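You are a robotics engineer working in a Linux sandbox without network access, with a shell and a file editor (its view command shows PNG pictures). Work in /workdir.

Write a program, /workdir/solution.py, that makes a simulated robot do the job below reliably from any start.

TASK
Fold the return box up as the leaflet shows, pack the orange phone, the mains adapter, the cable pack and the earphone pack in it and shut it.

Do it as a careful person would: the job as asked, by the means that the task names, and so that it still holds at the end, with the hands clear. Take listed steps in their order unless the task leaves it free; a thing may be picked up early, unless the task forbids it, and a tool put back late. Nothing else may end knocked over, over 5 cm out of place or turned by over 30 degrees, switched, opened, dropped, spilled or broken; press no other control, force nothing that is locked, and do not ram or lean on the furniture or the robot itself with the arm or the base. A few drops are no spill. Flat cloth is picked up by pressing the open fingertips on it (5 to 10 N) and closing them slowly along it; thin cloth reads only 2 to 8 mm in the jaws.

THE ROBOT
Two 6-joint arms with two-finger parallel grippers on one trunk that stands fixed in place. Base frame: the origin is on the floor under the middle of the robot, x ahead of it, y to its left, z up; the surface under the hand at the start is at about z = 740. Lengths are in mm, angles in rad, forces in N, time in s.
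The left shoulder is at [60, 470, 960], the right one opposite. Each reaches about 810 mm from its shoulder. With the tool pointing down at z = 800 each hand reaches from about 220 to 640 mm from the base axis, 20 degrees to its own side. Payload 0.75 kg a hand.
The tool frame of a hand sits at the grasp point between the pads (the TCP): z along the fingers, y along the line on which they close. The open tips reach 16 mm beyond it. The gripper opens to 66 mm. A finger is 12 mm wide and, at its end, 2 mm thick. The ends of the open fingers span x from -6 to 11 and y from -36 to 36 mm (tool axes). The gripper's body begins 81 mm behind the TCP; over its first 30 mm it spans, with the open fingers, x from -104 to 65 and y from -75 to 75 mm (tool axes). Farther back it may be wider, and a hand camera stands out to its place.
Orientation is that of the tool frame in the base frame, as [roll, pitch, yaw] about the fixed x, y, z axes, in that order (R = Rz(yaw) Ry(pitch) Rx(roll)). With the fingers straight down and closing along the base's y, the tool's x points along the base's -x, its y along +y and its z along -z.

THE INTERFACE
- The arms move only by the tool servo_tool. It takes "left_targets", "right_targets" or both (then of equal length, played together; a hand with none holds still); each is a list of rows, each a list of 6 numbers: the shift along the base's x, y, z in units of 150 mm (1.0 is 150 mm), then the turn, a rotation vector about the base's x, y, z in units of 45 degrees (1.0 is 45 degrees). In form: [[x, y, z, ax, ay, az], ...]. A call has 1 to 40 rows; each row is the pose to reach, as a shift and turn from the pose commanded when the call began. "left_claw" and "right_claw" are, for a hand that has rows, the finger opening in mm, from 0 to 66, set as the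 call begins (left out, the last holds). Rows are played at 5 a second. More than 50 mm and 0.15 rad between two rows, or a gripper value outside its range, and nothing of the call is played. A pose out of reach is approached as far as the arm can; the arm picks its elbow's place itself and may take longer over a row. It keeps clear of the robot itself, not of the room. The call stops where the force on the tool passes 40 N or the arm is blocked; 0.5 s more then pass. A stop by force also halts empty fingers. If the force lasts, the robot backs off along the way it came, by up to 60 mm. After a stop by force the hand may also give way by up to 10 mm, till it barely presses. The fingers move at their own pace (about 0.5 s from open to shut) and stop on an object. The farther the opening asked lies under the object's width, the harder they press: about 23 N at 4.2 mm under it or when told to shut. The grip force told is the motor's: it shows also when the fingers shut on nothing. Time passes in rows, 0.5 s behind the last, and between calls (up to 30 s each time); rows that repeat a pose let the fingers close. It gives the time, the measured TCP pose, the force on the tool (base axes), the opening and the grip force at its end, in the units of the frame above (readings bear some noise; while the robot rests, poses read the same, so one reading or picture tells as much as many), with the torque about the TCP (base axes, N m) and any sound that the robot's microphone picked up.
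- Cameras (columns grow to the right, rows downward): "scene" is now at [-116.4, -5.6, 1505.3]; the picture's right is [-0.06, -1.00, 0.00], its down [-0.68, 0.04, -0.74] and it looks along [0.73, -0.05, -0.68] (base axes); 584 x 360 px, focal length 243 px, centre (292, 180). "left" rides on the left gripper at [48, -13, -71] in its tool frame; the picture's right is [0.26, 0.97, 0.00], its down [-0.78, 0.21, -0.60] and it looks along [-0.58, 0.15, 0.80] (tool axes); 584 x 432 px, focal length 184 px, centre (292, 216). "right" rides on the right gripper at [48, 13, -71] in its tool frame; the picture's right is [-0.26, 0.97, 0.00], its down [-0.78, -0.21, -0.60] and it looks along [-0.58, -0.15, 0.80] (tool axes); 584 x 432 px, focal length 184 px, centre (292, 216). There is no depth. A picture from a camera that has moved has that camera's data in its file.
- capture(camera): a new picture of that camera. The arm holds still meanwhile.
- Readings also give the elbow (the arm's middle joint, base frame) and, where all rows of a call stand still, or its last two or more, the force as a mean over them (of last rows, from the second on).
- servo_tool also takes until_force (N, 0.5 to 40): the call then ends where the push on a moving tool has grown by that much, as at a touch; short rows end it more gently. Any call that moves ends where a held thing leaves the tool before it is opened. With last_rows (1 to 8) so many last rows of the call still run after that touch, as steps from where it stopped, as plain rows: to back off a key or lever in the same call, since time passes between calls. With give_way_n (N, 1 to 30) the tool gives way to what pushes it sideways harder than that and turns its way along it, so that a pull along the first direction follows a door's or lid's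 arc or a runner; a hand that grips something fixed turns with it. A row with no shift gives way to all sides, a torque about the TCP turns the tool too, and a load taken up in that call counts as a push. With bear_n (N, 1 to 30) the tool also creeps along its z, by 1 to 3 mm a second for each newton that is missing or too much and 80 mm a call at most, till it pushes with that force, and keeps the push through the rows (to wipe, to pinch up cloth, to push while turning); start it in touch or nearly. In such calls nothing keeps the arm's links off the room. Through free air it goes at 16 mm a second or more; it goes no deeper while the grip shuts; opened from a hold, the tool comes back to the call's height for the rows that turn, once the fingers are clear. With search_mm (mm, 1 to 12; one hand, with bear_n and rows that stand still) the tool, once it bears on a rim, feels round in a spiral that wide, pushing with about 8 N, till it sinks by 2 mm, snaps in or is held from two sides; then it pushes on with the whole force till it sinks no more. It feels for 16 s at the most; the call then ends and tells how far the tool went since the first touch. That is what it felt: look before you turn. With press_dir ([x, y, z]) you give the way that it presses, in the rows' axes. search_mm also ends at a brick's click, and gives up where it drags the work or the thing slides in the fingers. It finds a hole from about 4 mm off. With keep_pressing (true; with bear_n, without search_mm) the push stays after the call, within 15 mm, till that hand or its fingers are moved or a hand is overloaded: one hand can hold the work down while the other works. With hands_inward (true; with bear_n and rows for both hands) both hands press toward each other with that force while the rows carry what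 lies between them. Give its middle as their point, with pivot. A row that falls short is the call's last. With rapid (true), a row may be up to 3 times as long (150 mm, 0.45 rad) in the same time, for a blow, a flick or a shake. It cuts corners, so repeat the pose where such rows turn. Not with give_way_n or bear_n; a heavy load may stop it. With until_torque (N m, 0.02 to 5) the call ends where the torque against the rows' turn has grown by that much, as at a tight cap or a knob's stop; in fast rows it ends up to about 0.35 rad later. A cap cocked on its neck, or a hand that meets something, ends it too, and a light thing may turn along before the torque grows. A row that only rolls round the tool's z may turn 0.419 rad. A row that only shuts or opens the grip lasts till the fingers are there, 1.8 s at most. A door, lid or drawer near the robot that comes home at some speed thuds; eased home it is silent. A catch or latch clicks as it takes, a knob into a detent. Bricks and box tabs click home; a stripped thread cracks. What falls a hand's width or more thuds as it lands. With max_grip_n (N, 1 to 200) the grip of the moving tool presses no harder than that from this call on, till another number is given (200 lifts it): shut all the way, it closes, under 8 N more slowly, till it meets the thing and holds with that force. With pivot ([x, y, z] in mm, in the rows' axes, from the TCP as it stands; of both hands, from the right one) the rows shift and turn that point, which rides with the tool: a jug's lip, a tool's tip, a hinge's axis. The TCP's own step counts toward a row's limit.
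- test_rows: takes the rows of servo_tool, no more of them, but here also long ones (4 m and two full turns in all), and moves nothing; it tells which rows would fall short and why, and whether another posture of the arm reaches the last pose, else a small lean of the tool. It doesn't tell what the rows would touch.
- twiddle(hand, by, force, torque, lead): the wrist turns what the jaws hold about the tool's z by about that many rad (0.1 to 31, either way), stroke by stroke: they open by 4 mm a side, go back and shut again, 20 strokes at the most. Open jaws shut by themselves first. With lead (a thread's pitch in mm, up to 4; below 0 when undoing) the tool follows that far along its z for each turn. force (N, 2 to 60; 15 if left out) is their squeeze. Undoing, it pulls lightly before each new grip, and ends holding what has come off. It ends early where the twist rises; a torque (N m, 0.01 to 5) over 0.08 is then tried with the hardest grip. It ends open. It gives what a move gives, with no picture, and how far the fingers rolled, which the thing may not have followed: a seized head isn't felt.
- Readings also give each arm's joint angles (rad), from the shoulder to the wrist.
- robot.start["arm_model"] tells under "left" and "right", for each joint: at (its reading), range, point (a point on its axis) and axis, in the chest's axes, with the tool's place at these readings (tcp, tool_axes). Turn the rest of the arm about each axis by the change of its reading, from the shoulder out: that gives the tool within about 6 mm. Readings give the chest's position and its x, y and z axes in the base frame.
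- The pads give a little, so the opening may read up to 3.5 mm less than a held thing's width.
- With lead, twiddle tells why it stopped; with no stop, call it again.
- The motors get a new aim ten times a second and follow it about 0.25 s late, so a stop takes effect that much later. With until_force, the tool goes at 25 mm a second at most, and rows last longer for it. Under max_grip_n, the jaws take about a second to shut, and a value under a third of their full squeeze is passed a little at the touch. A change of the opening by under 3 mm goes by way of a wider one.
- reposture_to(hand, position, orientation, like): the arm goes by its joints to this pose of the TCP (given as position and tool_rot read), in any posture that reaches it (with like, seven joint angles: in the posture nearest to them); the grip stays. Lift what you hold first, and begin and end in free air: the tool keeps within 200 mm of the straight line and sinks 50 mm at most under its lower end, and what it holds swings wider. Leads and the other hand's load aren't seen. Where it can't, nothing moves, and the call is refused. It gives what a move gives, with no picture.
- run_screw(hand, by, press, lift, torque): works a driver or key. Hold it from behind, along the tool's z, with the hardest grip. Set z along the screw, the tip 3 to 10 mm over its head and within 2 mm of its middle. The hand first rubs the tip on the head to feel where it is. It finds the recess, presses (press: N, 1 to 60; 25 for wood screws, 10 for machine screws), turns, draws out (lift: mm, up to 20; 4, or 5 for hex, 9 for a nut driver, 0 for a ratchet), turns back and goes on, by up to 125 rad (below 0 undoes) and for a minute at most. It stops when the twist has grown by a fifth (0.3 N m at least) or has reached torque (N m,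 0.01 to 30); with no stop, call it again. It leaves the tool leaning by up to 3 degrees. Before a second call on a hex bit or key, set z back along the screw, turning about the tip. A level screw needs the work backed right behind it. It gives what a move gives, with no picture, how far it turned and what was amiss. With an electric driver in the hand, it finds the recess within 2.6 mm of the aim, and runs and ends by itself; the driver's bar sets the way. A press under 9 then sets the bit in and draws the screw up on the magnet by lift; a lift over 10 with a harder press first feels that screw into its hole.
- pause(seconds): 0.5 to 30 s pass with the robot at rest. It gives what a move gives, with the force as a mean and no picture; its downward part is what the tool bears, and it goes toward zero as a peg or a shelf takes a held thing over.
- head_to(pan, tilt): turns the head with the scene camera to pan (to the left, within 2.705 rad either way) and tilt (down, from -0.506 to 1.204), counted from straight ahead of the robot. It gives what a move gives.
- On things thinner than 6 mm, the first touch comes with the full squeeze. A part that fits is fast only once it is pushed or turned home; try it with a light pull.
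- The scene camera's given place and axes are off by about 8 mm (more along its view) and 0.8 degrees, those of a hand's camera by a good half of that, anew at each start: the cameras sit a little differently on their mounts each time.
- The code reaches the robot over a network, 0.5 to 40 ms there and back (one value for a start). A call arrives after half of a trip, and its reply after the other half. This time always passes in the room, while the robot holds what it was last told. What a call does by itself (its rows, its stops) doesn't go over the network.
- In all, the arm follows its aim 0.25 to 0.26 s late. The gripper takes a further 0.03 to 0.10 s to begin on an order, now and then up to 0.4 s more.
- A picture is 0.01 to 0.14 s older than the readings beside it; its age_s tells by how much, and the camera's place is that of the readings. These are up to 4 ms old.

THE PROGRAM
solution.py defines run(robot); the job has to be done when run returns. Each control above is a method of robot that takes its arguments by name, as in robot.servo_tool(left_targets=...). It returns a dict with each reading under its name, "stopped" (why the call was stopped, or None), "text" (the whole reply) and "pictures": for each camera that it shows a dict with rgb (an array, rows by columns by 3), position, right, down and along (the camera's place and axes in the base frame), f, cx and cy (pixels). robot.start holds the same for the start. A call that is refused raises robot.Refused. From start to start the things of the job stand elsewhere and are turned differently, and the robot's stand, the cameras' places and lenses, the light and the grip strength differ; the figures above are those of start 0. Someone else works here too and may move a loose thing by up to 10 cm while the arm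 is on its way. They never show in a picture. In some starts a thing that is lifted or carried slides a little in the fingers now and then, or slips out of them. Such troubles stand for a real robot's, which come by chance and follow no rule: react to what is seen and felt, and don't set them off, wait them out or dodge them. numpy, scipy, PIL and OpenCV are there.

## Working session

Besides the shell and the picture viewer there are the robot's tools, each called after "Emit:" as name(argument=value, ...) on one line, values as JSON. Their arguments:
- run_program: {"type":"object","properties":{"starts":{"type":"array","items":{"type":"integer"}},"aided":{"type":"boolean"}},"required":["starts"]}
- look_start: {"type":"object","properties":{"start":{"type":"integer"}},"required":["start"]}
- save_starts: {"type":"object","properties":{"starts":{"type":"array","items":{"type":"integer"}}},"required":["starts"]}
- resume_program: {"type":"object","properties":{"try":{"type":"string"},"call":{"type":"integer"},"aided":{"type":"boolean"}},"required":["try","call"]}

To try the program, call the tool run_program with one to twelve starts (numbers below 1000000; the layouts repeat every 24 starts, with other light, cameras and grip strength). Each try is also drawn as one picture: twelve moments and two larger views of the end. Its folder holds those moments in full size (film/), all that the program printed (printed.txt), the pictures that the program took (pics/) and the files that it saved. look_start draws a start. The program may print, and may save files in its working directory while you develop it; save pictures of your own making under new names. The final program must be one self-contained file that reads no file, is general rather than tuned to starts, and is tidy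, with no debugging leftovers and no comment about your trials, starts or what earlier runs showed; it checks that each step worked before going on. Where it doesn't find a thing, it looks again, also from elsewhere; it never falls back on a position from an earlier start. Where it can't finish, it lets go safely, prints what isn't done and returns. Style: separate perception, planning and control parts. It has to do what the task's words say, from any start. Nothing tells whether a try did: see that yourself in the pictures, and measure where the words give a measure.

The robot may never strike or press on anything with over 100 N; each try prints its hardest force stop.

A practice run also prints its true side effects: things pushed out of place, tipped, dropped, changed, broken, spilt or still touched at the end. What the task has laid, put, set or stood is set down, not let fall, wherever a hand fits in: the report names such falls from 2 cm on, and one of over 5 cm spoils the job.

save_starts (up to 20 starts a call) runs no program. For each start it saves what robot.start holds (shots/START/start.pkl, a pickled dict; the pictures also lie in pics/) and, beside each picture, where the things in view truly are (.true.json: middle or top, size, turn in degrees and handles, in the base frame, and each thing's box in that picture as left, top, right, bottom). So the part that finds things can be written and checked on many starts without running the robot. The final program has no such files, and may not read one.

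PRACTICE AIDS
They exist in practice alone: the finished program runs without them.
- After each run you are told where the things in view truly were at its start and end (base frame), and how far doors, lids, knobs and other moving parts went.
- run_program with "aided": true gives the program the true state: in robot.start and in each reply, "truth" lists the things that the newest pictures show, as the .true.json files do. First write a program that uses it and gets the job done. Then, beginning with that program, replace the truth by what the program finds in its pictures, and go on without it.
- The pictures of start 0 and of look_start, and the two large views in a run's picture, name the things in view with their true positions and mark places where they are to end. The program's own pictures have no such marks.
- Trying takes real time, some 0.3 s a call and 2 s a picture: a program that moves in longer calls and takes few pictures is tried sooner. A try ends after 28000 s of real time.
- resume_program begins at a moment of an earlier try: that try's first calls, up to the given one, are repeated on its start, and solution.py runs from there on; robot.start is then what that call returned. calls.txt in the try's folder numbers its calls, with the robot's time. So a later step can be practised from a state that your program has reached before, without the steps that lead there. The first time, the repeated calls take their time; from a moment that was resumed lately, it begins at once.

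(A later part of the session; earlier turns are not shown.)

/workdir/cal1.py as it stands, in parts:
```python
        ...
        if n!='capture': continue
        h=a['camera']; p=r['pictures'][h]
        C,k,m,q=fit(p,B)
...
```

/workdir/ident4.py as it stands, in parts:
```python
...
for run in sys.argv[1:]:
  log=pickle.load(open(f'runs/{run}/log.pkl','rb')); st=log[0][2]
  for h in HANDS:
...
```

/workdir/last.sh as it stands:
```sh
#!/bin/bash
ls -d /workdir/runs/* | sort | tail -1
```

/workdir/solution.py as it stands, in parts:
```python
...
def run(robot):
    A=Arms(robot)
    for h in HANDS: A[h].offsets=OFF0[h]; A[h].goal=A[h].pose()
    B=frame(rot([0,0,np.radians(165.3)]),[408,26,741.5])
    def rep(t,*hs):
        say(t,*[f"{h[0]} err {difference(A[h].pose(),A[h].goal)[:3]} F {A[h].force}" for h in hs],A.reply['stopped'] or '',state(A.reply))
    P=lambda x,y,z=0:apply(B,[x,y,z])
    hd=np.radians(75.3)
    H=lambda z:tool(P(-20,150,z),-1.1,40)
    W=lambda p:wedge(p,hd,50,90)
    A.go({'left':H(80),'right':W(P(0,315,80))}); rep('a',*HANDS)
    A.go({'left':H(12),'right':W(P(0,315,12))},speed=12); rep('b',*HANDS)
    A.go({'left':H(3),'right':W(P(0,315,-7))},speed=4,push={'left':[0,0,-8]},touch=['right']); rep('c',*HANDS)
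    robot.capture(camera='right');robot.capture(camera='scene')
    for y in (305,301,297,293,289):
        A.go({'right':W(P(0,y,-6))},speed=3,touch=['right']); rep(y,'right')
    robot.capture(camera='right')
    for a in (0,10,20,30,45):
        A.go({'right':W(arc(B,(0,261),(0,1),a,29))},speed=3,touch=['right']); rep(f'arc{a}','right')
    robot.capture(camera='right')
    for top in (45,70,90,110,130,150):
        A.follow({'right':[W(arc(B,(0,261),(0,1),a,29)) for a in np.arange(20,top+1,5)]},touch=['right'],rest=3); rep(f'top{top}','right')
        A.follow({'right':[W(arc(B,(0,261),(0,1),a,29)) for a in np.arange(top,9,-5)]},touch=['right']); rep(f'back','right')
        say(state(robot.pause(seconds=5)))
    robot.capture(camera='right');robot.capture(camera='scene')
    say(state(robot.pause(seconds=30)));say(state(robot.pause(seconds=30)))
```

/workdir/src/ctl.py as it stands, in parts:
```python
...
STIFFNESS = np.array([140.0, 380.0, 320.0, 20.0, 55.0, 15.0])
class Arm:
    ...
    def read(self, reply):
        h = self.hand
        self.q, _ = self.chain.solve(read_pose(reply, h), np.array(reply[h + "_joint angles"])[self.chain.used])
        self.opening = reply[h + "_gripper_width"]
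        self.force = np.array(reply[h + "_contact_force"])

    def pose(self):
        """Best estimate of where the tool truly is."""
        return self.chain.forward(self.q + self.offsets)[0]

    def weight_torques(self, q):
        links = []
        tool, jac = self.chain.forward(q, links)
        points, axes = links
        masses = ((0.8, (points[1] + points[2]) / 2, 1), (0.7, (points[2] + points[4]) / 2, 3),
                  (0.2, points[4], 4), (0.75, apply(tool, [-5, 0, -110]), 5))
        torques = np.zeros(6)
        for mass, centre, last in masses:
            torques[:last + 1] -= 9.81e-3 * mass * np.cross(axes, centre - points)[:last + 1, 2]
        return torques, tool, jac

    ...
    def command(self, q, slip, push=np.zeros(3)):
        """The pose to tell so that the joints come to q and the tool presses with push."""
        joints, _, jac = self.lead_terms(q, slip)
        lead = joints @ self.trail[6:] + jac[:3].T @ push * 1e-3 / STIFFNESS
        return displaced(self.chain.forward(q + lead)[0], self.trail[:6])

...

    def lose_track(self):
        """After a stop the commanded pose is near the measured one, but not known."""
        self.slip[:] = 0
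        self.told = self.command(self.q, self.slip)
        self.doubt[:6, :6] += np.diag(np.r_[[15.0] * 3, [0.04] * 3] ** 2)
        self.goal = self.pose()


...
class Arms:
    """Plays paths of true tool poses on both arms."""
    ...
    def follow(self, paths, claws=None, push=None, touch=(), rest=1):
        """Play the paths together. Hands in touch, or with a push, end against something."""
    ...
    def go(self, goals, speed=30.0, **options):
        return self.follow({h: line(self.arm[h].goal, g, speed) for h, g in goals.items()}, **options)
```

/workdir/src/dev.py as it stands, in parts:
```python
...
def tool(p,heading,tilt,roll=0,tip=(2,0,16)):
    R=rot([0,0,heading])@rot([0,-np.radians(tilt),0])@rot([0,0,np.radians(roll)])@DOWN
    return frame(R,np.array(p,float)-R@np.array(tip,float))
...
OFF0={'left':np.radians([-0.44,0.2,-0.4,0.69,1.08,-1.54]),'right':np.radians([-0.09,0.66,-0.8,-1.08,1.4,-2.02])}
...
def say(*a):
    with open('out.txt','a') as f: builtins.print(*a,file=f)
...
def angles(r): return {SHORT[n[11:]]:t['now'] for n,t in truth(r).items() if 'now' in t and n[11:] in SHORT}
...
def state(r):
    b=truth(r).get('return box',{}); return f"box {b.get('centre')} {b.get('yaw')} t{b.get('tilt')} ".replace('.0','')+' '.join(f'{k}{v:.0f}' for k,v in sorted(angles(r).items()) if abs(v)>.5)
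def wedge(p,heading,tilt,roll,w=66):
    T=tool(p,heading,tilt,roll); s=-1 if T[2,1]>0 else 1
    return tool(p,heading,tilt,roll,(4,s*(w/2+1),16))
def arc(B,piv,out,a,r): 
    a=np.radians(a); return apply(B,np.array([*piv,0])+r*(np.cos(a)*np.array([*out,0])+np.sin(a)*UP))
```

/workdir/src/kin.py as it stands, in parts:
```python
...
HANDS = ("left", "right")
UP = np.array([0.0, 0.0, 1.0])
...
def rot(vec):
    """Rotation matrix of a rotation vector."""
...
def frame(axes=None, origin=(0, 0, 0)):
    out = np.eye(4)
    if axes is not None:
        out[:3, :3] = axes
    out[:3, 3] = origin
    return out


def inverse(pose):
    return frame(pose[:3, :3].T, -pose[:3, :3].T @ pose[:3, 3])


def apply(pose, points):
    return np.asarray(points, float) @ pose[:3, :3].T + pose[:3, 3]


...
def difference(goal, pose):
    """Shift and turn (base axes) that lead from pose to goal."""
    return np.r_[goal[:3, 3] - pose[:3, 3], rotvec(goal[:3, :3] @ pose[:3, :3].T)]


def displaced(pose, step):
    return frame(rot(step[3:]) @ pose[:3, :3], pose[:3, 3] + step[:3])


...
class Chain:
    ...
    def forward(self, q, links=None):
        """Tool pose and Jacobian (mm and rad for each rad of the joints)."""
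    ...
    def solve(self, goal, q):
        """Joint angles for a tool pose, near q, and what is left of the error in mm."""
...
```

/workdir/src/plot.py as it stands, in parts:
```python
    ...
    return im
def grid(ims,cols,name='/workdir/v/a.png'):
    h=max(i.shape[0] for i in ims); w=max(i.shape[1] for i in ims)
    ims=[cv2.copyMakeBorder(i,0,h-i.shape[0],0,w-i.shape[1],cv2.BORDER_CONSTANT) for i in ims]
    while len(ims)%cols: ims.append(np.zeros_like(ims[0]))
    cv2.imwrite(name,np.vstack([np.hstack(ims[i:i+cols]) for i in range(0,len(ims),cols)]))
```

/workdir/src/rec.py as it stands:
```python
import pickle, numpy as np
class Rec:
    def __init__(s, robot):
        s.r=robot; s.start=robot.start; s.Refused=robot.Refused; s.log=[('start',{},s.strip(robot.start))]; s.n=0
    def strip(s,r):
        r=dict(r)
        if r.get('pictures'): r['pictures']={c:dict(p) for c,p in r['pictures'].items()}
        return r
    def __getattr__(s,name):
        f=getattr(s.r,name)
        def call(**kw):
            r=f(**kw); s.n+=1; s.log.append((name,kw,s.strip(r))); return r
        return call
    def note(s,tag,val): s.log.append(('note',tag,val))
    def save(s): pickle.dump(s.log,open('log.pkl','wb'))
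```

Emit:
run_program(starts=[0], aided=true)

```text
start 0: the program crashed; ended at 0 s after 0 calls; force stops 0; side effects: none; picture: runs/006_start0/film.png
truly, at the start (base frame, mm): return box middle [408.0, 26.0, 741.0], turned 165.0 degrees; orange phone middle [404.0, 377.0, 748.0], turned 114.0 degrees; return box inside top [408.0, 24.0, 743.0], turned 165.0 degrees; mains adapter middle [635.0, 276.0, 751.0], turned 11.0 degrees; cable pack middle [383.0, -351.0, 750.0], turned -24.0 degrees; earphone pack middle [629.0, -350.0, 749.0], turned 174.0 degrees; return box right front ear middle [314.0, 154.0, 741.0], turned to -0.0 degrees (shut 90.0, open 0.0); return box right side middle [288.0, 57.0, 741.0], turned to 0.0 degrees (shut 90.0, open 0.0); return box front wall middle [433.0, 122.0, 741.0], turned to -0.0 degrees (shut 90.0, open 0.0); return box wall top middle [440.0, 149.0, 741.0], turned to -0.0 degrees (shut 90.0, open 0.0); return box inner wall middle [447.0, 175.0, 741.0], turned to -0.0 degrees (shut 90.0, open 0.0); return box lid middle [359.0, -160.0, 741.0], turned to -0.0 degrees (shut 90.0, open 0.0); return box right lid wing middle [249.0, -134.0, 741.0], turned to 0.0 degrees (shut 90.0, open 0.0); return box lid flap middle [337.0, -246.0, 741.0], turned to 0.0 degrees (shut 90.0, open 0.0); return box right back ear middle [264.0, -38.0, 741.0], turned to 0.0 degrees (shut 90.0, open 0.0); return box back wall middle [383.0, -70.0, 741.0], turned to -0.0 degrees (shut 90.0, open 0.0)
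truly, at the end (base frame, mm): return box middle [408.0, 26.0, 741.0], turned 165.0 degrees; orange phone middle [404.0, 377.0, 748.0], turned 114.0 degrees; return box inside top [408.0, 24.0, 743.0], turned 165.0 degrees; mains adapter middle [635.0, 276.0, 751.0], turned 11.0 degrees; cable pack middle [383.0, -351.0, 750.0], turned -24.0 degrees; earphone pack middle [629.0, -350.0, 749.0], turned 174.0 degrees; return box right front ear middle [314.0, 154.0, 741.0], turned to -0.0 degrees (shut 90.0, open 0.0); return box right side middle [288.0, 57.0, 741.0], turned to 0.0 degrees (shut 90.0, open 0.0); return box front wall middle [433.0, 122.0, 741.0], turned to -0.0 degrees (shut 90.0, open 0.0); return box wall top middle [440.0, 149.0, 741.0], turned to -0.0 degrees (shut 90.0, open 0.0); return box inner wall middle [447.0, 175.0, 741.0], turned to -0.0 degrees (shut 90.0, open 0.0); return box lid middle [359.0, -160.0, 741.0], turned to -0.0 degrees (shut 90.0, open 0.0); return box right lid wing middle [249.0, -134.0, 741.0], turned to 0.0 degrees (shut 90.0, open 0.0); return box lid flap middle [337.0, -246.0, 741.0], turned to 0.0 degrees (shut 90.0, open 0.0); return box right back ear middle [264.0, -38.0, 741.0], turned to 0.0 degrees (shut 90.0, open 0.0); return box back wall middle [383.0, -70.0, 741.0], turned to -0.0 degrees (shut 90.0, open 0.0)
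truly, parts that move: return box right front ear turns from 90 (shut) to 0 (open) degrees: -0 at the start, -0 to -0 on the way, -0 at the end; return box right side turns from 90 (shut) to 0 (open) degrees: 0 at the start, 0 to 0 on the way, 0 at the end; return box front wall turns from 90 (shut) to 0 (open) degrees: -0 at the start, -0 to -0 on the way, -0 at the end; return box wall top turns from 90 (shut) to 0 (open) degrees: -0 at the start, -0 to -0 on the way, -0 at the end; return box inner wall turns from 90 (shut) to 0 (open) degrees: -0 at the start, -0 to -0 on the way, -0 at the end; return box lid turns from 90 (shut) to 0 (open) degrees: -0 at the start, -0 to -0 on the way, -0 at the end; return box right lid wing turns from 90 (shut) to 0 (open) degrees: 0 at the start, 0 to 0 on the way, 0 at the end; return box lid flap turns from 90 (shut) to 0 (open) degrees: 0 at the start, 0 to 0 on the way, 0 at the end
Traceback (most recent call last):
  File "/workdir/src/dev.py", line 14, in run
    try: main(robot)
         ~~~~^^^^^^^
  File "solution.py", line 14, in run
    A.go({'left':H(80),'right':W(P(0,315,80))}); rep('a',*HANDS)
    ~~~~^^^^^^^^^^^^^^^^^^^^^^^^^^^^^^^^^^^^^^^
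  File "/workdir/src/ctl.py", line 169, in go
    return self.follow({h: line(self.arm[h].goal, g, speed) for h, g in goals.items()}, **options)
           ~~~~~~~~~~~^^^^^^^^^^^^^^^^^^^^^^^^^^^^^^^^^^^^^^^^^^^^^^^^^^^^^^^^^^^^^^^^^^^^^^^^^^^^
  File "/workdir/src/ctl.py", line 118, in follow
    raise OutOfReach(f"{hand} hand at {pose[:3, 3].round()}")
ctl.OutOfReach: right hand at [ 325. -244.  905.]
```

```bash
cd /workdir; cat $(./last.sh)/out.txt
```

```text
cat: /workdir/runs/006_start0/out.txt: No such file or directory
```

```bash
cd /workdir; cat > dry.py <<'EOF'
import sys,pickle,runpy,os,json; sys.path.insert(0,'/workdir/src')
from kin import *; import ctl
np.set_printoptions(precision=2,suppress=True,linewidth=200)
class Fake:
    class Refused(Exception): pass
    def __init__(s,start):
        s.start=start; s.r=dict(start); s.arm={h:ctl.Arm(start,h) for h in HANDS}; s.n=0
        s.cmd={h:s.arm[h].told for h in HANDS}; s.q={h:s.arm[h].q for h in HANDS}; s.lo={h:[] for h in HANDS}
    def servo_tool(s,**k):
        s.n+=1; r=dict(s.r); r['stopped']=None
        for h in HANDS:
            if h+'_targets' not in k: continue
            c0=s.cmd[h]; a=s.arm[h]; rows=k[h+'_targets']; assert 1<=len(rows)<=40
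            for row in rows:
                s.cmd[h]=displaced(c0,np.array(row)*ctl.ROW_UNITS); s.q[h],_=a.chain.solve(s.cmd[h],s.q[h]); s.lo[h].append(s.q[h])
            q=s.q[h]+a.weight_torques(s.q[h])[0]*np.array([0,2.9,1.5,10,10,0])*1e-3
            P=a.chain.forward(q)[0]; r[h+'_position']=list(P[:3,3]); r[h+'_tool_rot']=list(Rotation.from_matrix(P[:3,:3]).as_euler('xyz')); r[h+'_joint angles']=list(np.insert(q,2,0))
            if h+'_claw' in k: r[h+'_gripper_width']=k[h+'_claw']
        s.r=r; return r
    def capture(s,camera): return s.r
    def pause(s,seconds): return s.r
    def head_to(s,**k): return s.r
if __name__=='__main__':
    n=sys.argv[1]; st=pickle.load(open(f'/workdir/shots/{n}/start.pkl','rb')) if n.isdigit() else pickle.load(open(n,'rb'))[0][2]
    if n.isdigit(): st['truth']=json.load(open(f'/workdir/shots/{n}/pics/000_scene.true.json'))['things']
    os.makedirs('/tmp/dry',exist_ok=True); os.chdir('/tmp/dry'); open('out.txt','w'); f=Fake(st)
    try: runpy.run_path('/workdir/solution.py')['run'](f)
    finally:
        for h in HANDS:
            if f.lo[h]: Q=np.array(f.lo[h]); print(h,'min',Q.min(0),'max',Q.max(0),'last',Q[-1],'minabs q4',np.abs(Q[:,4]).min().round(2))
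        print(f.n,'calls')
EOF
sed -i 's/wedge(p,hd,50,90)/wedge(p,hd,50,-90)/' solution.py; python3 dry.py 0 2>&1 | tail -4
```

```text
left min [ 0.9  0.2  1.1 -0.1  0.3 -0.1] max [1.1 1.  1.5 0.1 1.4 0.8] last [ 1.1  1.   1.1  0.1  0.3 -0.1] minabs q4 0.31
right min [ 0.2 -0.1  1.5  0.1  0.6 -1.3] max [0.8 0.5 2.5 2.  1.5 0.9] last [ 0.3  0.4  2.5  2.   0.7 -1.3] minabs q4 0.63
25 calls
```

Emit:
run_program(starts=[0], aided=true)

```text
start 0: the program ran to its end; ended at 170 s after 39 calls; force stops 5, the hardest at 44 N; side effects: none; picture: runs/007_start0/film.png
truly, at the start (base frame, mm): return box middle [408.0, 26.0, 741.0], turned 165.0 degrees; orange phone middle [404.0, 377.0, 748.0], turned 114.0 degrees; return box inside top [408.0, 24.0, 743.0], turned 165.0 degrees; mains adapter middle [635.0, 276.0, 751.0], turned 11.0 degrees; cable pack middle [383.0, -351.0, 750.0], turned -24.0 degrees; earphone pack middle [629.0, -350.0, 749.0], turned 174.0 degrees; return box right front ear middle [314.0, 154.0, 741.0], turned to -0.0 degrees (shut 90.0, open 0.0); return box right side middle [288.0, 57.0, 741.0], turned to 0.0 degrees (shut 90.0, open 0.0); return box front wall middle [433.0, 122.0, 741.0], turned to -0.0 degrees (shut 90.0, open 0.0); return box wall top middle [440.0, 149.0, 741.0], turned to -0.0 degrees (shut 90.0, open 0.0); return box inner wall middle [447.0, 175.0, 741.0], turned to -0.0 degrees (shut 90.0, open 0.0); return box lid middle [359.0, -160.0, 741.0], turned to -0.0 degrees (shut 90.0, open 0.0); return box right lid wing middle [249.0, -134.0, 741.0], turned to 0.0 degrees (shut 90.0, open 0.0); return box lid flap middle [337.0, -246.0, 741.0], turned to 0.0 degrees (shut 90.0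, open 0.0); return box right back ear middle [264.0, -38.0, 741.0], turned to 0.0 degrees (shut 90.0, open 0.0); return box back wall middle [383.0, -70.0, 741.0], turned to -0.0 degrees (shut 90.0, open 0.0)
truly, at the end (base frame, mm): return box middle [412.0, 35.0, 742.0], turned 165.0 degrees; orange phone middle [404.0, 377.0, 748.0], turned 114.0 degrees; return box inside top [411.0, 34.0, 743.0], turned 165.0 degrees; mains adapter middle [635.0, 276.0, 751.0], turned 11.0 degrees; cable pack middle [383.0, -351.0, 750.0], turned -24.0 degrees; earphone pack middle [629.0, -350.0, 749.0], turned 174.0 degrees; return box lid flap middle [338.0, -236.0, 742.0], turned to -0.0 degrees (shut 90.0, open 0.0); return box lid middle [361.0, -150.0, 742.0], turned to 0.0 degrees (shut 90.0, open 0.0); return box back wall middle [386.0, -60.0, 742.0], turned to -0.0 degrees (shut 90.0, open 0.0); return box left lid wing middle [470.0, -183.0, 742.0], turned to 0.0 degrees (shut 90.0, open 0.0); return box left back ear middle [505.0, -92.0, 742.0], turned to 0.0 degrees (shut 90.0, open 0.0); return box right lid wing middle [251.0, -124.0, 742.0], turned to 0.0 degrees (shut 90.0, open 0.0); return box right back ear middle [267.0, -27.0, 742.0], turned to 0.0 degrees (shut 90.0, open 0.0); return box left side middle [531.0, 3.0, 742.0], turned to 0.0 degrees (shut 90.0, open 0.0); return box right side middle [292.0, 68.0, 742.0], turned to 0.0 degrees (shut 90.0, open 0.0); return box front wall middle [438.0, 131.0, 741.0], turned to 0.0 degrees (shut 90.0, open 0.0)
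truly, parts that move: return box right front ear turns from 90 (shut) to 0 (open) degrees: -0 at the start, -0 to -0 on the way, -0 at the end; return box right side turns from 90 (shut) to 0 (open) degrees: 0 at the start, 0 to 0 on the way, 0 at the end; return box front wall turns from 90 (shut) to 0 (open) degrees: -0 at the start, -0 to -0 on the way, 0 at the end; return box wall top turns from 90 (shut) to 0 (open) degrees: -0 at the start, -0 to -0 on the way, -0 at the end; return box inner wall turns from 90 (shut) to 0 (open) degrees: -0 at the start, -0 to -0 on the way, -0 at the end; return box lid turns from 90 (shut) to 0 (open) degrees: -0 at the start, -0 to -0 on the way, 0 at the end; return box right lid wing turns from 90 (shut) to 0 (open) degrees: 0 at the start, 0 to 0 on the way, 0 at the end; return box lid flap turns from 90 (shut) to 0 (open) degrees: 0 at the start, 0 to 0 on the way, -0 at the end
```

```bash
cd /workdir; cat $(./last.sh)/out.txt; cat > show.py <<'EOF'
import sys,pickle,os,glob; sys.path.insert(0,'/workdir/src')
from plot import *
# show.py run cols scale idx...   (scene pictures are cropped and doubled)
if os.path.exists('/workdir/v/a.png'): os.remove('/workdir/v/a.png')
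run=sorted(glob.glob('/workdir/runs/*'))[-1] if sys.argv[1]=='-' else glob.glob('/workdir/runs/'+sys.argv[1]+'*')[0]
log=pickle.load(open(run+'/log.pkl','rb')); caps=[(a['camera'],r['pictures'][a['camera']]['rgb'][...,::-1]) for n,a,r in log if n=='capture']
sc=float(sys.argv[3]); ims=[]
for i in ([int(x) for x in sys.argv[4:]] or range(len(caps))):
    c,im=caps[i]
    if c=='scene': im=cv2.resize(im[100:316,150:442],(584,432),interpolation=cv2.INTER_CUBIC)
    im=(255*(im/255.)**0.8).astype('uint8')
    im=cv2.resize(im,None,fx=sc,fy=sc,interpolation=cv2.INTER_AREA if sc<1 else cv2.INTER_CUBIC); cv2.putText(im,f'{i} {c}',(5,18),0,.6,(0,255,255),2); ims.append(im)
grid(ims,int(sys.argv[2]))
EOF
python3 show.py - 3 0.8
```

```text
a l err [-0.2 -1.  -6. ] F [-7.5 14.6  3. ] r err [-1.7  2.8 -0.3] F [1.2 1.9 5.1]  box [408, 26, 741] 165 t0 
b l err [-0.1  1.2  3.8] F [-4.8  7.2  4. ] r err [-0.4 -2.6 -1.7] F [-5.1 -0.4  6.1]  box [408, 26, 741] 165 t0 
c l err [-1.5  2.   0.6] F [-5.9 11.1 11.9] r err [ 1.7 -1.   4.6] F [-12.4 -14.4  29.5]  box [409, 24, 742] 165 t0 
305 r err [0. 0. 0.] F [1.1 0.3 4.7] stopped in row 4 (right hand): the force on the tool passed its limit at 43 N (the readings are from after the stop); the commanded pose is now the measured one box [409, 24, 741] 165 t0 
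301 r err [0. 0. 0.] F [-6.3 -8.2 12.8] stopped in row 5 (right hand): the force on the tool passed its limit at 42 N (the readings are from after the stop); the commanded pose is now the measured one box [409, 24, 742] 165 t0 
297 r err [0. 0. 0.] F [-3.3 -6.  12.9] stopped in row 5 (right hand): the force on the tool passed its limit at 40 N (the readings are from after the stop); the commanded pose is now the measured one box [409, 24, 742] 165 t0 
293 r err [0. 0. 0.] F [0.5 2.  0.2] stopped in row 6 (right hand): the force on the tool passed its limit at 44 N (the readings are from after the stop); the commanded pose is now the measured one box [409, 24, 742] 165 t0 
289 r err [0. 0. 0.] F [ 0.8 -1.   3.8] stopped in row 5 (right hand): the force on the tool passed its limit at 40 N (the readings are from after the stop); the commanded pose is now the measured one box [409, 24, 742] 165 t0 
arc0 r err [ 0.1 -0.4  0.8] F [-4.1 -2.3 -4.3]  box [412, 35, 742] 165 t0 
arc10 r err [-0.2  0.5 -1.4] F [  6.    1.3 -10.1]  box [412, 35, 742] 165 t0 
arc20 r err [-0.4  0.3 -1.9] F [ 5.4  1.1 -9.2]  box [412, 35, 742] 165 t0 
arc30 r err [-1.2 -0.1 -1.3] F [ 4.5 -0.3 -9. ]  box [412, 35, 742] 165 t0 
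arc45 r err [-1.4 -1.  -2.2] F [-2.1 -2.6 -6.9]  box [412, 35, 742] 165 t0 
top45 r err [-2.  -1.6 -2. ] F [ 0.1 -0.8 -7. ]  box [412, 35, 742] 165 t0 
back r err [-1.7 -1.  -1.7] F [0.4 0.7 4.8]  box [412, 35, 742] 165 t0 
box [412, 35, 742] 165 t0 
top70 r err [-2.4 -0.7 -1.3] F [-2.1 -2.2 -6.6]  box [412, 35, 742] 165 t0 
back r err [-2.6 -1.1 -1.6] F [-0.6  1.1  5.1]  box [412, 35, 742] 165 t0 
box [412, 35, 742] 165 t0 
top90 r err [-0.  -1.6  0.1] F [-5.1 -3.7  2.6]  box [412, 35, 742] 165 t0 
back r err [-0.8 -1.2 -0.6] F [2.8 2.3 4.3]  box [412, 35, 742] 165 t0 
box [412, 35, 742] 165 t0 
top110 r err [-1.1 -1.5 -1.7] F [-5.4 -3.8  4.4]  box [412, 35, 742] 165 t0 
back r err [-1.4 -0.5 -2.7] F [-0.7  1.9  5.1]  box [412, 35, 742] 165 t0 
box [412, 35, 742] 165 t0 
top130 r err [-1.2 -1.1 -1.5] F [-5.1 -5.   4.7]  box [412, 35, 742] 165 t0 
back r err [-0.8 -1.4 -3. ] F [1.2 1.6 3.8]  box [412, 35, 742] 165 t0 
box [412, 35, 742] 165 t0 
top150 r err [-1.9 -0.9 -2.1] F [-5.7 -3.   6. ]  box [412, 35, 742] 165 t0 
back r err [-0.6 -1.2 -1. ] F [0.9 1.7 4.7]  box [412, 35, 742] 165 t0 
box [412, 35, 742] 165 t0 
box [412, 35, 742] 165 t0 
box [412, 35, 742] 165 t0 
```

View /workdir/v/a.png

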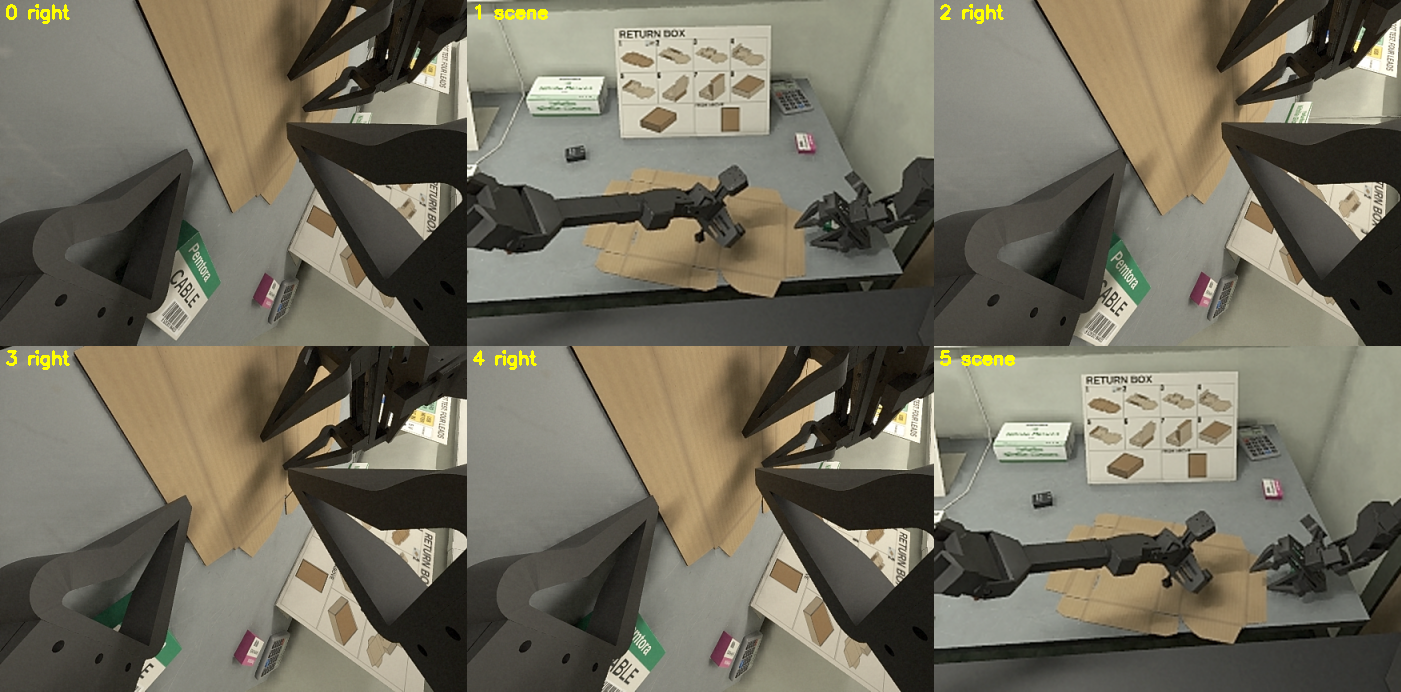

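```bash
cd /workdir; python3 - <<'EOF'
s=open('src/ctl.py').read()
s=s.replace('''        """After a stop the commanded pose is near the measured one, but not known."""
        self.slip[:] = 0
        self.told = self.command(self.q, self.slip)
        self.doubt[:6, :6] += np.diag(np.r_[[15.0] * 3, [0.04] * 3] ** 2)
''','''        """After a stop the commanded pose is the measured one."""
        self.slip[:] = 0
        self.told = self.chain.forward(self.q)[0]
        self.doubt[:6, :6] += np.diag(np.r_[[5.0] * 3, [0.01] * 3] ** 2)
''')
s+='''
    def touch_down(self, hands, force=5.0, depth=25.0):
        """Lower the hands in steps of bounded force until they rest on something."""
        sunk = {h: 0.0 for h in hands}
        moving = list(hands)
        while moving:
            before = {h: self.arm[h].pose()[2, 3] for h in moving}
            goals, give = {}, {}
            for hand in moving:
                goals[hand] = self.arm[hand].goal.copy()
                goals[hand][2, 3] = before[hand] - 1.0
                give[hand] = 1.0 + force * self.arm[hand].compliance()[2, 2]
            self.follow({h: [g] for h, g in goals.items()}, push={h: -force * UP for h in moving})
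            for hand in list(moving):
                arm = self.arm[hand]
                drop = before[hand] - arm.pose()[2, 3]
                sunk[hand] += drop
                arm.goal[2, 3] = arm.pose()[2, 3]
                if drop < min(0.5, 0.25 * give[hand]) or sunk[hand] > depth:
                    moving.remove(hand)
        return sunk
'''
s=s.replace('''    def weight_torques''','''    def compliance(self):
        """How far the tool gives way, in mm for each newton."""
        jac = self.chain.forward(self.q)[1][:3]
        return jac @ np.diag(1e-3 / STIFFNESS) @ jac.T

    def weight_torques''')
open('src/ctl.py','w').write(s)
EOF
cat > solution.py <<'EOF'
import sys; sys.path.insert(0,'/workdir/src')
from dev import *
@wrap
def run(robot):
    A=Arms(robot)
    for h in HANDS: A[h].offsets=OFF0[h]; A[h].goal=A[h].pose()
    B=frame(rot([0,0,np.radians(165.3)]),[408,26,741.5])
    def rep(t,*hs):
        say(t,*[f"{h[0]} err {difference(A[h].pose(),A[h].goal)[:3]} F {A[h].force}" for h in hs],(A.reply['stopped'] or '')[:30],state(A.reply))
    P=lambda x,y,z=0:apply(B,[x,y,z])
    hd=np.radians(75.3)
    H=lambda z:tool(P(-20,150,z),-1.1,40)
    dz=0
    W=lambda p:wedge(p+UP*dz,hd,50,-90)
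    A.go({'left':H(80),'right':W(P(0,315,80))})
    A.go({'left':H(12),'right':W(P(0,315,8))},speed=12)
    A.touch_down(HANDS); rep('c',*HANDS)
    dz=A['right'].pose()[2,3]-W(P(0,315,-1.5))[2,3]; say('dz',dz,A['right'].compliance())
    A.follow({'left':[]},push={'left':-10*UP})
    robot.capture(camera='right')
    for y in (305,301,297,293,289):
        A.go({'right':W(P(0,y,-1.5))},speed=3,push={'right':-2*UP}); rep(y,'right')
    robot.capture(camera='right')
    for a in (0,5,10,20,30,45):
        A.go({'right':W(arc(B,(0,261),(0,1),a,29))},speed=3,touch=['right']); rep(f'arc{a}','right')
    robot.capture(camera='right')
    if angles(A.reply).get('FLAP',0)<5: return
    for top in (45,70,90,110,130,150):
        A.follow({'right':[W(arc(B,(0,261),(0,1),a,29)) for a in np.arange(20,top+1,5)]},touch=['right'],rest=3); rep(f'top{top}','right')
        A.follow({'right':[W(arc(B,(0,261),(0,1),a,29)) for a in np.arange(top,9,-5)]},touch=['right']); rep(f'back','right')
        say(state(robot.pause(seconds=5)))
    robot.capture(camera='right');robot.capture(camera='scene')
    say(state(robot.pause(seconds=30)));say(state(robot.pause(seconds=30)))
EOF
python3 dry.py 0 2>&1 | tail -4
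```

```text
left min [ 0.9  0.2  1.1 -0.1  0.3 -0.1] max [1.1 1.1 1.5 0.1 1.4 0.8] last [ 1.1  1.1  1.1  0.1  0.3 -0.1] minabs q4 0.28
right min [ 0.2 -0.1  1.5  0.1  0.6 -1.4] max [0.8 0.5 2.5 2.  1.5 0.9] last [ 0.3  0.4  2.4  2.   0.7 -1.2] minabs q4 0.63
20 calls
```

Emit:
run_program(starts=[0], aided=true)

```text
start 0: the program ran to its end; ended at 23 s after 20 calls; force stops 1, the hardest at 40 N; side effects: none; picture: runs/008_start0/film.png
truly, at the start (base frame, mm): return box middle [408.0, 26.0, 741.0], turned 165.0 degrees; orange phone middle [404.0, 377.0, 748.0], turned 114.0 degrees; return box inside top [408.0, 24.0, 743.0], turned 165.0 degrees; mains adapter middle [635.0, 276.0, 751.0], turned 11.0 degrees; cable pack middle [383.0, -351.0, 750.0], turned -24.0 degrees; earphone pack middle [629.0, -350.0, 749.0], turned 174.0 degrees; return box right front ear middle [314.0, 154.0, 741.0], turned to -0.0 degrees (shut 90.0, open 0.0); return box right side middle [288.0, 57.0, 741.0], turned to 0.0 degrees (shut 90.0, open 0.0); return box front wall middle [433.0, 122.0, 741.0], turned to -0.0 degrees (shut 90.0, open 0.0); return box wall top middle [440.0, 149.0, 741.0], turned to -0.0 degrees (shut 90.0, open 0.0); return box inner wall middle [447.0, 175.0, 741.0], turned to -0.0 degrees (shut 90.0, open 0.0); return box lid middle [359.0, -160.0, 741.0], turned to -0.0 degrees (shut 90.0, open 0.0); return box right lid wing middle [249.0, -134.0, 741.0], turned to 0.0 degrees (shut 90.0, open 0.0); return box lid flap middle [337.0, -246.0, 741.0], turned to 0.0 degrees (shut 90.0, open 0.0); return box right back ear middle [264.0, -38.0, 741.0], turned to 0.0 degrees (shut 90.0, open 0.0); return box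 back wall middle [383.0, -70.0, 741.0], turned to -0.0 degrees (shut 90.0, open 0.0)
truly, at the end (base frame, mm): return box middle [413.0, 34.0, 742.0], turned 165.0 degrees; orange phone middle [404.0, 377.0, 748.0], turned 114.0 degrees; return box inside top [413.0, 32.0, 743.0], turned 165.0 degrees; mains adapter middle [635.0, 276.0, 751.0], turned 11.0 degrees; cable pack middle [383.0, -351.0, 750.0], turned -24.0 degrees; earphone pack middle [629.0, -350.0, 749.0], turned 174.0 degrees; return box lid middle [364.0, -152.0, 742.0], turned to 0.0 degrees (shut 90.0, open 0.0); return box back wall middle [388.0, -62.0, 742.0], turned to -0.0 degrees (shut 90.0, open 0.0); return box lid flap middle [341.0, -238.0, 742.0], turned to -0.0 degrees (shut 90.0, open 0.0); return box left lid wing middle [472.0, -184.0, 742.0], turned to 0.1 degrees (shut 90.0, open 0.0); return box left back ear middle [507.0, -93.0, 742.0], turned to 0.0 degrees (shut 90.0, open 0.0); return box right lid wing middle [254.0, -126.0, 742.0], turned to 0.0 degrees (shut 90.0, open 0.0); return box right back ear middle [269.0, -30.0, 742.0], turned to 0.0 degrees (shut 90.0, open 0.0); return box left side middle [533.0, 2.0, 742.0], turned to 0.0 degrees (shut 90.0, open 0.0); return box right side middle [294.0, 65.0, 742.0], turned to 0.0 degrees (shut 90.0, open 0.0); return box front wall middle [439.0, 129.0, 742.0], turned to 0.0 degrees (shut 90.0, open 0.0)
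truly, parts that move: return box right front ear turns from 90 (shut) to 0 (open) degrees: -0 at the start, -0 to -0 on the way, -0 at the end; return box right side turns from 90 (shut) to 0 (open) degrees: 0 at the start, 0 to 0 on the way, 0 at the end; return box front wall turns from 90 (shut) to 0 (open) degrees: -0 at the start, -0 to -0 on the way, 0 at the end; return box wall top turns from 90 (shut) to 0 (open) degrees: -0 at the start, -0 to -0 on the way, -0 at the end; return box inner wall turns from 90 (shut) to 0 (open) degrees: -0 at the start, -0 to -0 on the way, -0 at the end; return box lid turns from 90 (shut) to 0 (open) degrees: -0 at the start, -0 to -0 on the way, 0 at the end; return box right lid wing turns from 90 (shut) to 0 (open) degrees: 0 at the start, 0 to 0 on the way, 0 at the end; return box lid flap turns from 90 (shut) to 0 (open) degrees: 0 at the start, 0 to 0 on the way, -0 at the end
```

```bash
cd /workdir; cat $(./last.sh)/out.txt
```

```text
c l err [-0.3  1.6  0. ] F [-8.5 15.9  9.6] r err [-1.6 -3.3  0. ] F [-11.6 -12.2  26.1]  box [410, 23, 742] 165 t0 
dz -1.047118646461513 [[ 1.8 -0.4  0.4]
 [-0.4  0.9  0.4]
 [ 0.4  0.4  0.7]]
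305 r err [0. 0. 0.] F [-2.4  1.6  0.9] stopped in row 5 (right hand): box [410, 22, 741] 165 t0 
301 r err [ 1.8 -3.6  2.1] F [-5.  -2.6  6.1]  box [410, 22, 742] 165 t0 
297 r err [ 2.4 -2.4  3. ] F [-5.1 -2.9  5.6]  box [412, 27, 742] 165 t0 
293 r err [ 1.2 -2.3  2.4] F [-5.1 -4.2  4.7]  box [412, 30, 742] 165 t0 
289 r err [ 1.4 -3.3  3. ] F [-5.9 -3.6  5.2]  box [413, 33, 742] 165 t0 
arc0 r err [ 2.4 -2.   3.5] F [ 0.9  1.2 -7. ]  box [413, 34, 742] 165 t0 
arc5 r err [ 3.5 -1.5  4.7] F [ 6.3  1.  -9.2]  box [413, 34, 742] 165 t0 
arc10 r err [ 3.7 -1.5  5.1] F [  5.6   0.6 -10.6]  box [413, 34, 742] 165 t0 
arc20 r err [ 2.5 -1.   5. ] F [ 5.9  1.  -9.5]  box [413, 34, 742] 165 t0 
arc30 r err [ 1.2 -2.2  4.1] F [ 1.8 -0.3 -7.8]  box [413, 34, 742] 165 t0 
arc45 r err [ 1.8 -1.4  4.5] F [-0.9 -2.6 -7.5]  box [413, 34, 742] 165 t0 
```

```bash
cd /workdir; python3 - <<'EOF'
s=open('src/ctl.py').read()
s=s[:s.index("    def touch_down")]+'''    def touch_down(self, hands, depth=25.0):
        """Lower the hands in short steps until each rests on something; tell which do."""
        first = {h: self.arm[h].goal[2, 3] for h in hands}
        steps = {h: float(np.clip(4.0 / np.linalg.inv(self.arm[h].compliance())[2, 2], 1.5, 3.0)) for h in hands}
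        moving, landed, lags = list(hands), [], {h: [] for h in hands}
        while moving:
            self.follow({h: [displaced(self.arm[h].goal, np.r_[-steps[h] * UP, 0, 0, 0])] for h in moving},
                        touch=moving, rest=0)
            for hand in list(moving):
                arm = self.arm[hand]
                lags[hand].append((arm.pose()[2, 3] - arm.goal[2, 3], arm.force[2]))
                lag, force = np.array(lags[hand]).T
                if len(lag) > 1 and lag[-1] - lag[-2] > 0.65 * steps[hand] and force[-1] - force[:-1].min() > 2:
                    landed.append(hand)
                if hand in landed or first[hand] - arm.goal[2, 3] > depth:
                    moving.remove(hand)
        for hand in landed:
            self.arm[hand].settle()
        return landed
'''
s=s.replace('''    def lose_track''','''    def settle(self):
        """Take the place where the tool rests as its goal."""
        self.goal = frame(self.goal[:3, :3], self.pose()[:3, 3])

    def lose_track''')
open('src/ctl.py','w').write(s)
EOF
cat > solution.py <<'EOF'
import sys; sys.path.insert(0,'/workdir/src')
from dev import *
@wrap
def run(robot):
    A=Arms(robot)
    for h in HANDS: A[h].offsets=OFF0[h]; A[h].goal=A[h].pose()
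    B=frame(rot([0,0,np.radians(165.3)]),[408,26,741.5])
    def rep(t,*hs):
        say(t,*[f"{h[0]} err {B[:3,:3].T@difference(A[h].pose(),A[h].goal)[:3]} F {B[:3,:3].T@A[h].force}" for h in hs],'tip',apply(inverse(B)@A['right'].pose(),tip)-UP*dz,(A.reply['stopped'] or '')[:30],state(A.reply))
    P=lambda x,y,z=0:apply(B,[x,y,z])
    hd=np.radians(75.3)
    H=lambda z:tool(P(-20,150,z),-1.1,40)
    dz=0
    W=lambda p:wedge(p+UP*dz,hd,50,-90)
    tip=apply(inverse(W(np.zeros(3))),[0,0,0]); say(tip)
    A.go({'left':H(80),'right':W(P(0,309,80))})
    A.go({'left':H(24),'right':W(P(0,309,20))},speed=12)
    A.go({'left':H(12),'right':W(P(0,309,6))},speed=6)
    say(A.touch_down(HANDS)); rep('c',*HANDS)
    dz=A['right'].pose()[2,3]-W(P(0,315,-1.5))[2,3]; say('dz',dz)
    A.follow({'left':[],'right':[]},push={'left':-10*UP},touch=['right']); rep('held',*HANDS)
    robot.capture(camera='right')
    for y in (308,306,304,302,300,298,296,294):
        A.go({'right':W(P(0,y,-1.2))},speed=3,touch=['right']); rep(y,'right')
    robot.capture(camera='right')
    for a in (1,3,5,10,20,30,45):
        A.go({'right':W(arc(B,(0,261),(0,1),a,33))},speed=3,touch=['right']); rep(f'arc{a}','right')
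    robot.capture(camera='right')
    if angles(A.reply).get('FLAP',0)<5: return
    for top in (45,70,90,110,130,150):
        A.follow({'right':[W(arc(B,(0,261),(0,1),a,29)) for a in np.arange(20,top+1,5)]},touch=['right'],rest=3); rep(f'top{top}','right')
        A.follow({'right':[W(arc(B,(0,261),(0,1),a,29)) for a in np.arange(top,9,-5)]},touch=['right']); rep(f'back','right')
        say(state(robot.pause(seconds=5)))
    robot.capture(camera='right');robot.capture(camera='scene')
    say(state(robot.pause(seconds=30)));say(state(robot.pause(seconds=30)))
EOF
python3 dry.py 0 2>&1 | tail -1
```

```text
36 calls
```

Emit:
run_program(starts=[0], aided=true)

```text
start 0: the program ran to its end; ended at 27 s after 28 calls; force stops 0; side effects: rb box back is still touched; rb box lid is still touched; picture: runs/009_start0/film.png
truly, at the start (base frame, mm): return box middle [408.0, 26.0, 741.0], turned 165.0 degrees; orange phone middle [404.0, 377.0, 748.0], turned 114.0 degrees; return box inside top [408.0, 24.0, 743.0], turned 165.0 degrees; mains adapter middle [635.0, 276.0, 751.0], turned 11.0 degrees; cable pack middle [383.0, -351.0, 750.0], turned -24.0 degrees; earphone pack middle [629.0, -350.0, 749.0], turned 174.0 degrees; return box right front ear middle [314.0, 154.0, 741.0], turned to -0.0 degrees (shut 90.0, open 0.0); return box right side middle [288.0, 57.0, 741.0], turned to 0.0 degrees (shut 90.0, open 0.0); return box front wall middle [433.0, 122.0, 741.0], turned to -0.0 degrees (shut 90.0, open 0.0); return box wall top middle [440.0, 149.0, 741.0], turned to -0.0 degrees (shut 90.0, open 0.0); return box inner wall middle [447.0, 175.0, 741.0], turned to -0.0 degrees (shut 90.0, open 0.0); return box lid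 middle [359.0, -160.0, 741.0], turned to -0.0 degrees (shut 90.0, open 0.0); return box right lid wing middle [249.0, -134.0, 741.0], turned to 0.0 degrees (shut 90.0, open 0.0); return box lid flap middle [337.0, -246.0, 741.0], turned to 0.0 degrees (shut 90.0, open 0.0); return box right back ear middle [264.0, -38.0, 741.0], turned to 0.0 degrees (shut 90.0, open 0.0); return box back wall middle [383.0, -70.0, 741.0], turned to -0.0 degrees (shut 90.0, open 0.0)
truly, at the end (base frame, mm): return box middle [409.0, 25.0, 742.0], turned 165.0 degrees; orange phone middle [404.0, 377.0, 748.0], turned 114.0 degrees; return box inside top [408.0, 23.0, 743.0], turned 165.0 degrees; mains adapter middle [635.0, 276.0, 751.0], turned 11.0 degrees; cable pack middle [383.0, -351.0, 750.0], turned -24.0 degrees; earphone pack middle [629.0, -350.0, 749.0], turned 174.0 degrees; return box back wall middle [384.0, -71.0, 741.0], turned to -0.0 degrees (shut 90.0, open 0.0); return box lid middle [360.0, -161.0, 741.0], turned to 0.0 degrees (shut 90.0, open 0.0); return box lid flap middle [337.0, -247.0, 741.0], turned to 0.0 degrees (shut 90.0, open 0.0); return box left lid wing middle [468.0, -193.0, 741.0], turned to 0.0 degrees (shut 90.0, open 0.0); return box left back ear middle [503.0, -102.0, 741.0], turned to 0.0 degrees (shut 90.0, open 0.0); return box right lid wing middle [250.0, -135.0, 741.0], turned to 0.0 degrees (shut 90.0, open 0.0); return box right back ear middle [264.0, -39.0, 742.0], turned to -0.0 degrees (shut 90.0, open 0.0); return box left side middle [528.0, -7.0, 741.0], turned to 0.0 degrees (shut 90.0, open 0.0); return box right side middle [289.0, 56.0, 742.0], turned to 0.0 degrees (shut 90.0, open 0.0); return box front wall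 middle [434.0, 120.0, 742.0], turned to -0.0 degrees (shut 90.0, open 0.0)
truly, parts that move: return box right front ear turns from 90 (shut) to 0 (open) degrees: -0 at the start, -0 to -0 on the way, -0 at the end; return box right side turns from 90 (shut) to 0 (open) degrees: 0 at the start, 0 to 0 on the way, 0 at the end; return box front wall turns from 90 (shut) to 0 (open) degrees: -0 at the start, -0 to -0 on the way, -0 at the end; return box wall top turns from 90 (shut) to 0 (open) degrees: -0 at the start, -0 to -0 on the way, -0 at the end; return box inner wall turns from 90 (shut) to 0 (open) degrees: -0 at the start, -0 to -0 on the way, -0 at the end; return box lid turns from 90 (shut) to 0 (open) degrees: -0 at the start, -0 to -0 on the way, 0 at the end; return box right lid wing turns from 90 (shut) to 0 (open) degrees: 0 at the start, 0 to 0 on the way, 0 at the end; return box lid flap turns from 90 (shut) to 0 (open) degrees: 0 at the start, 0 to 0 on the way, 0 at the end
```

```bash
cd /workdir; cat $(./last.sh)/out.txt
```

```text
[  4. -34.  16.]
['right', 'left']
c l err [0. 0. 0.] F [ 10.8 -12.5   8.6] r err [0. 0. 0.] F [2.6 2.8 5.1] tip [ -1.  308.8   2.3]  box [409, 24, 742] 165 t0 
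dz 3.885049724617488
held l err [ 0.6 -0.3 -0.1] F [ 4.6 -4.6  9.7] r err [ 0.1 -0.3  0.1] F [5.1 2.6 4.9] tip [ -0.8 308.6  -1.4]  box [409, 25, 742] 165 t0 
308 r err [-0.7 -0.  -0.1] F [-1.8  1.  -1.7] tip [ -0.7 307.8  -1.3]  box [409, 25, 742] 165 t0 
306 r err [ 0.1  0.2 -0.7] F [3.4 2.5 1.9] tip [  0.1 306.2  -1.9]  box [409, 25, 742] 165 t0 
304 r err [-0.6  0.6 -1.3] F [5.2 3.3 3.5] tip [ -0.5 304.6  -2.5]  box [409, 25, 741] 165 t0 
302 r err [ 0.3  1.4 -1.5] F [4.  4.6 2.9] tip [  0.4 303.5  -2.7]  box [409, 25, 741] 165 t0 
300 r err [ 0.3  1.7 -1.2] F [3.  4.1 3.1] tip [  0.4 301.8  -2.4]  box [409, 25, 742] 165 t0 
298 r err [-0.   1.6 -0.9] F [3.7 3.6 3.9] tip [  0.  299.8  -2.1]  box [409, 25, 742] 165 t0 
296 r err [ 0.8  1.8 -0.9] F [4.1 5.  3.7] tip [  0.8 297.9  -2.1]  box [409, 25, 742] 165 t0 
294 r err [ 0.1  1.4 -0.6] F [5.3 4.3 5.3] tip [  0.2 295.4  -1.8]  box [409, 25, 742] 165 t0 
arc1 r err [ 1.   1.5 -0.8] F [ 0.4 -0.9 -7.6] tip [  0.9 295.7  -0.2]  box [409, 25, 742] 165 t0 
arc3 r err [ 0.7  1.4 -1.8] F [-2.3 -1.2 -8.1] tip [  0.6 295.5  -0. ]  box [409, 25, 742] 165 t0 
arc5 r err [-0.2  1.2 -1.5] F [-1.2 -0.8 -8.3] tip [ -0.2 295.2   1.4]  box [409, 25, 742] 165 t0 
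arc10 r err [-1.   1.1  0.2] F [ -4.9  -1.4 -10. ] tip [ -1.1 294.7   6. ]  box [409, 25, 742] 165 t0 
arc20 r err [-0.9  1.5  0.2] F [-6.3 -2.  -9. ] tip [ -1.  293.6  11.5]  box [409, 25, 742] 165 t0 
arc30 r err [-0.5  2.3 -1.1] F [-3.1 -0.9 -6.5] tip [ -0.5 291.9  15.4]  box [409, 25, 742] 165 t0 
arc45 r err [-0.2  1.4 -0.4] F [ 1.1  2.8 -7. ] tip [ -0.  285.8  23. ]  box [409, 25, 742] 165 t0 
```

```bash
cd /workdir; python3 - <<'EOF'
s=open('src/ctl.py').read()
s=s.replace("np.clip(4.0 / np.linalg.inv(self.arm[h].compliance())[2, 2], 1.5, 3.0)","np.clip(3.5 / np.linalg.inv(self.arm[h].compliance())[2, 2], 1.2, 3.0)")
s=s.replace("if len(lag) > 1 and lag[-1] - lag[-2] > 0.65 * steps[hand] and force[-1] - force[:-1].min() > 2:","if len(lag) > 2 and lag[-1] - lag[-3] > 1.4 * steps[hand] and force[-1] > 9.5:")
open('src/ctl.py','w').write(s)
EOF
```

```text
(no output)
```

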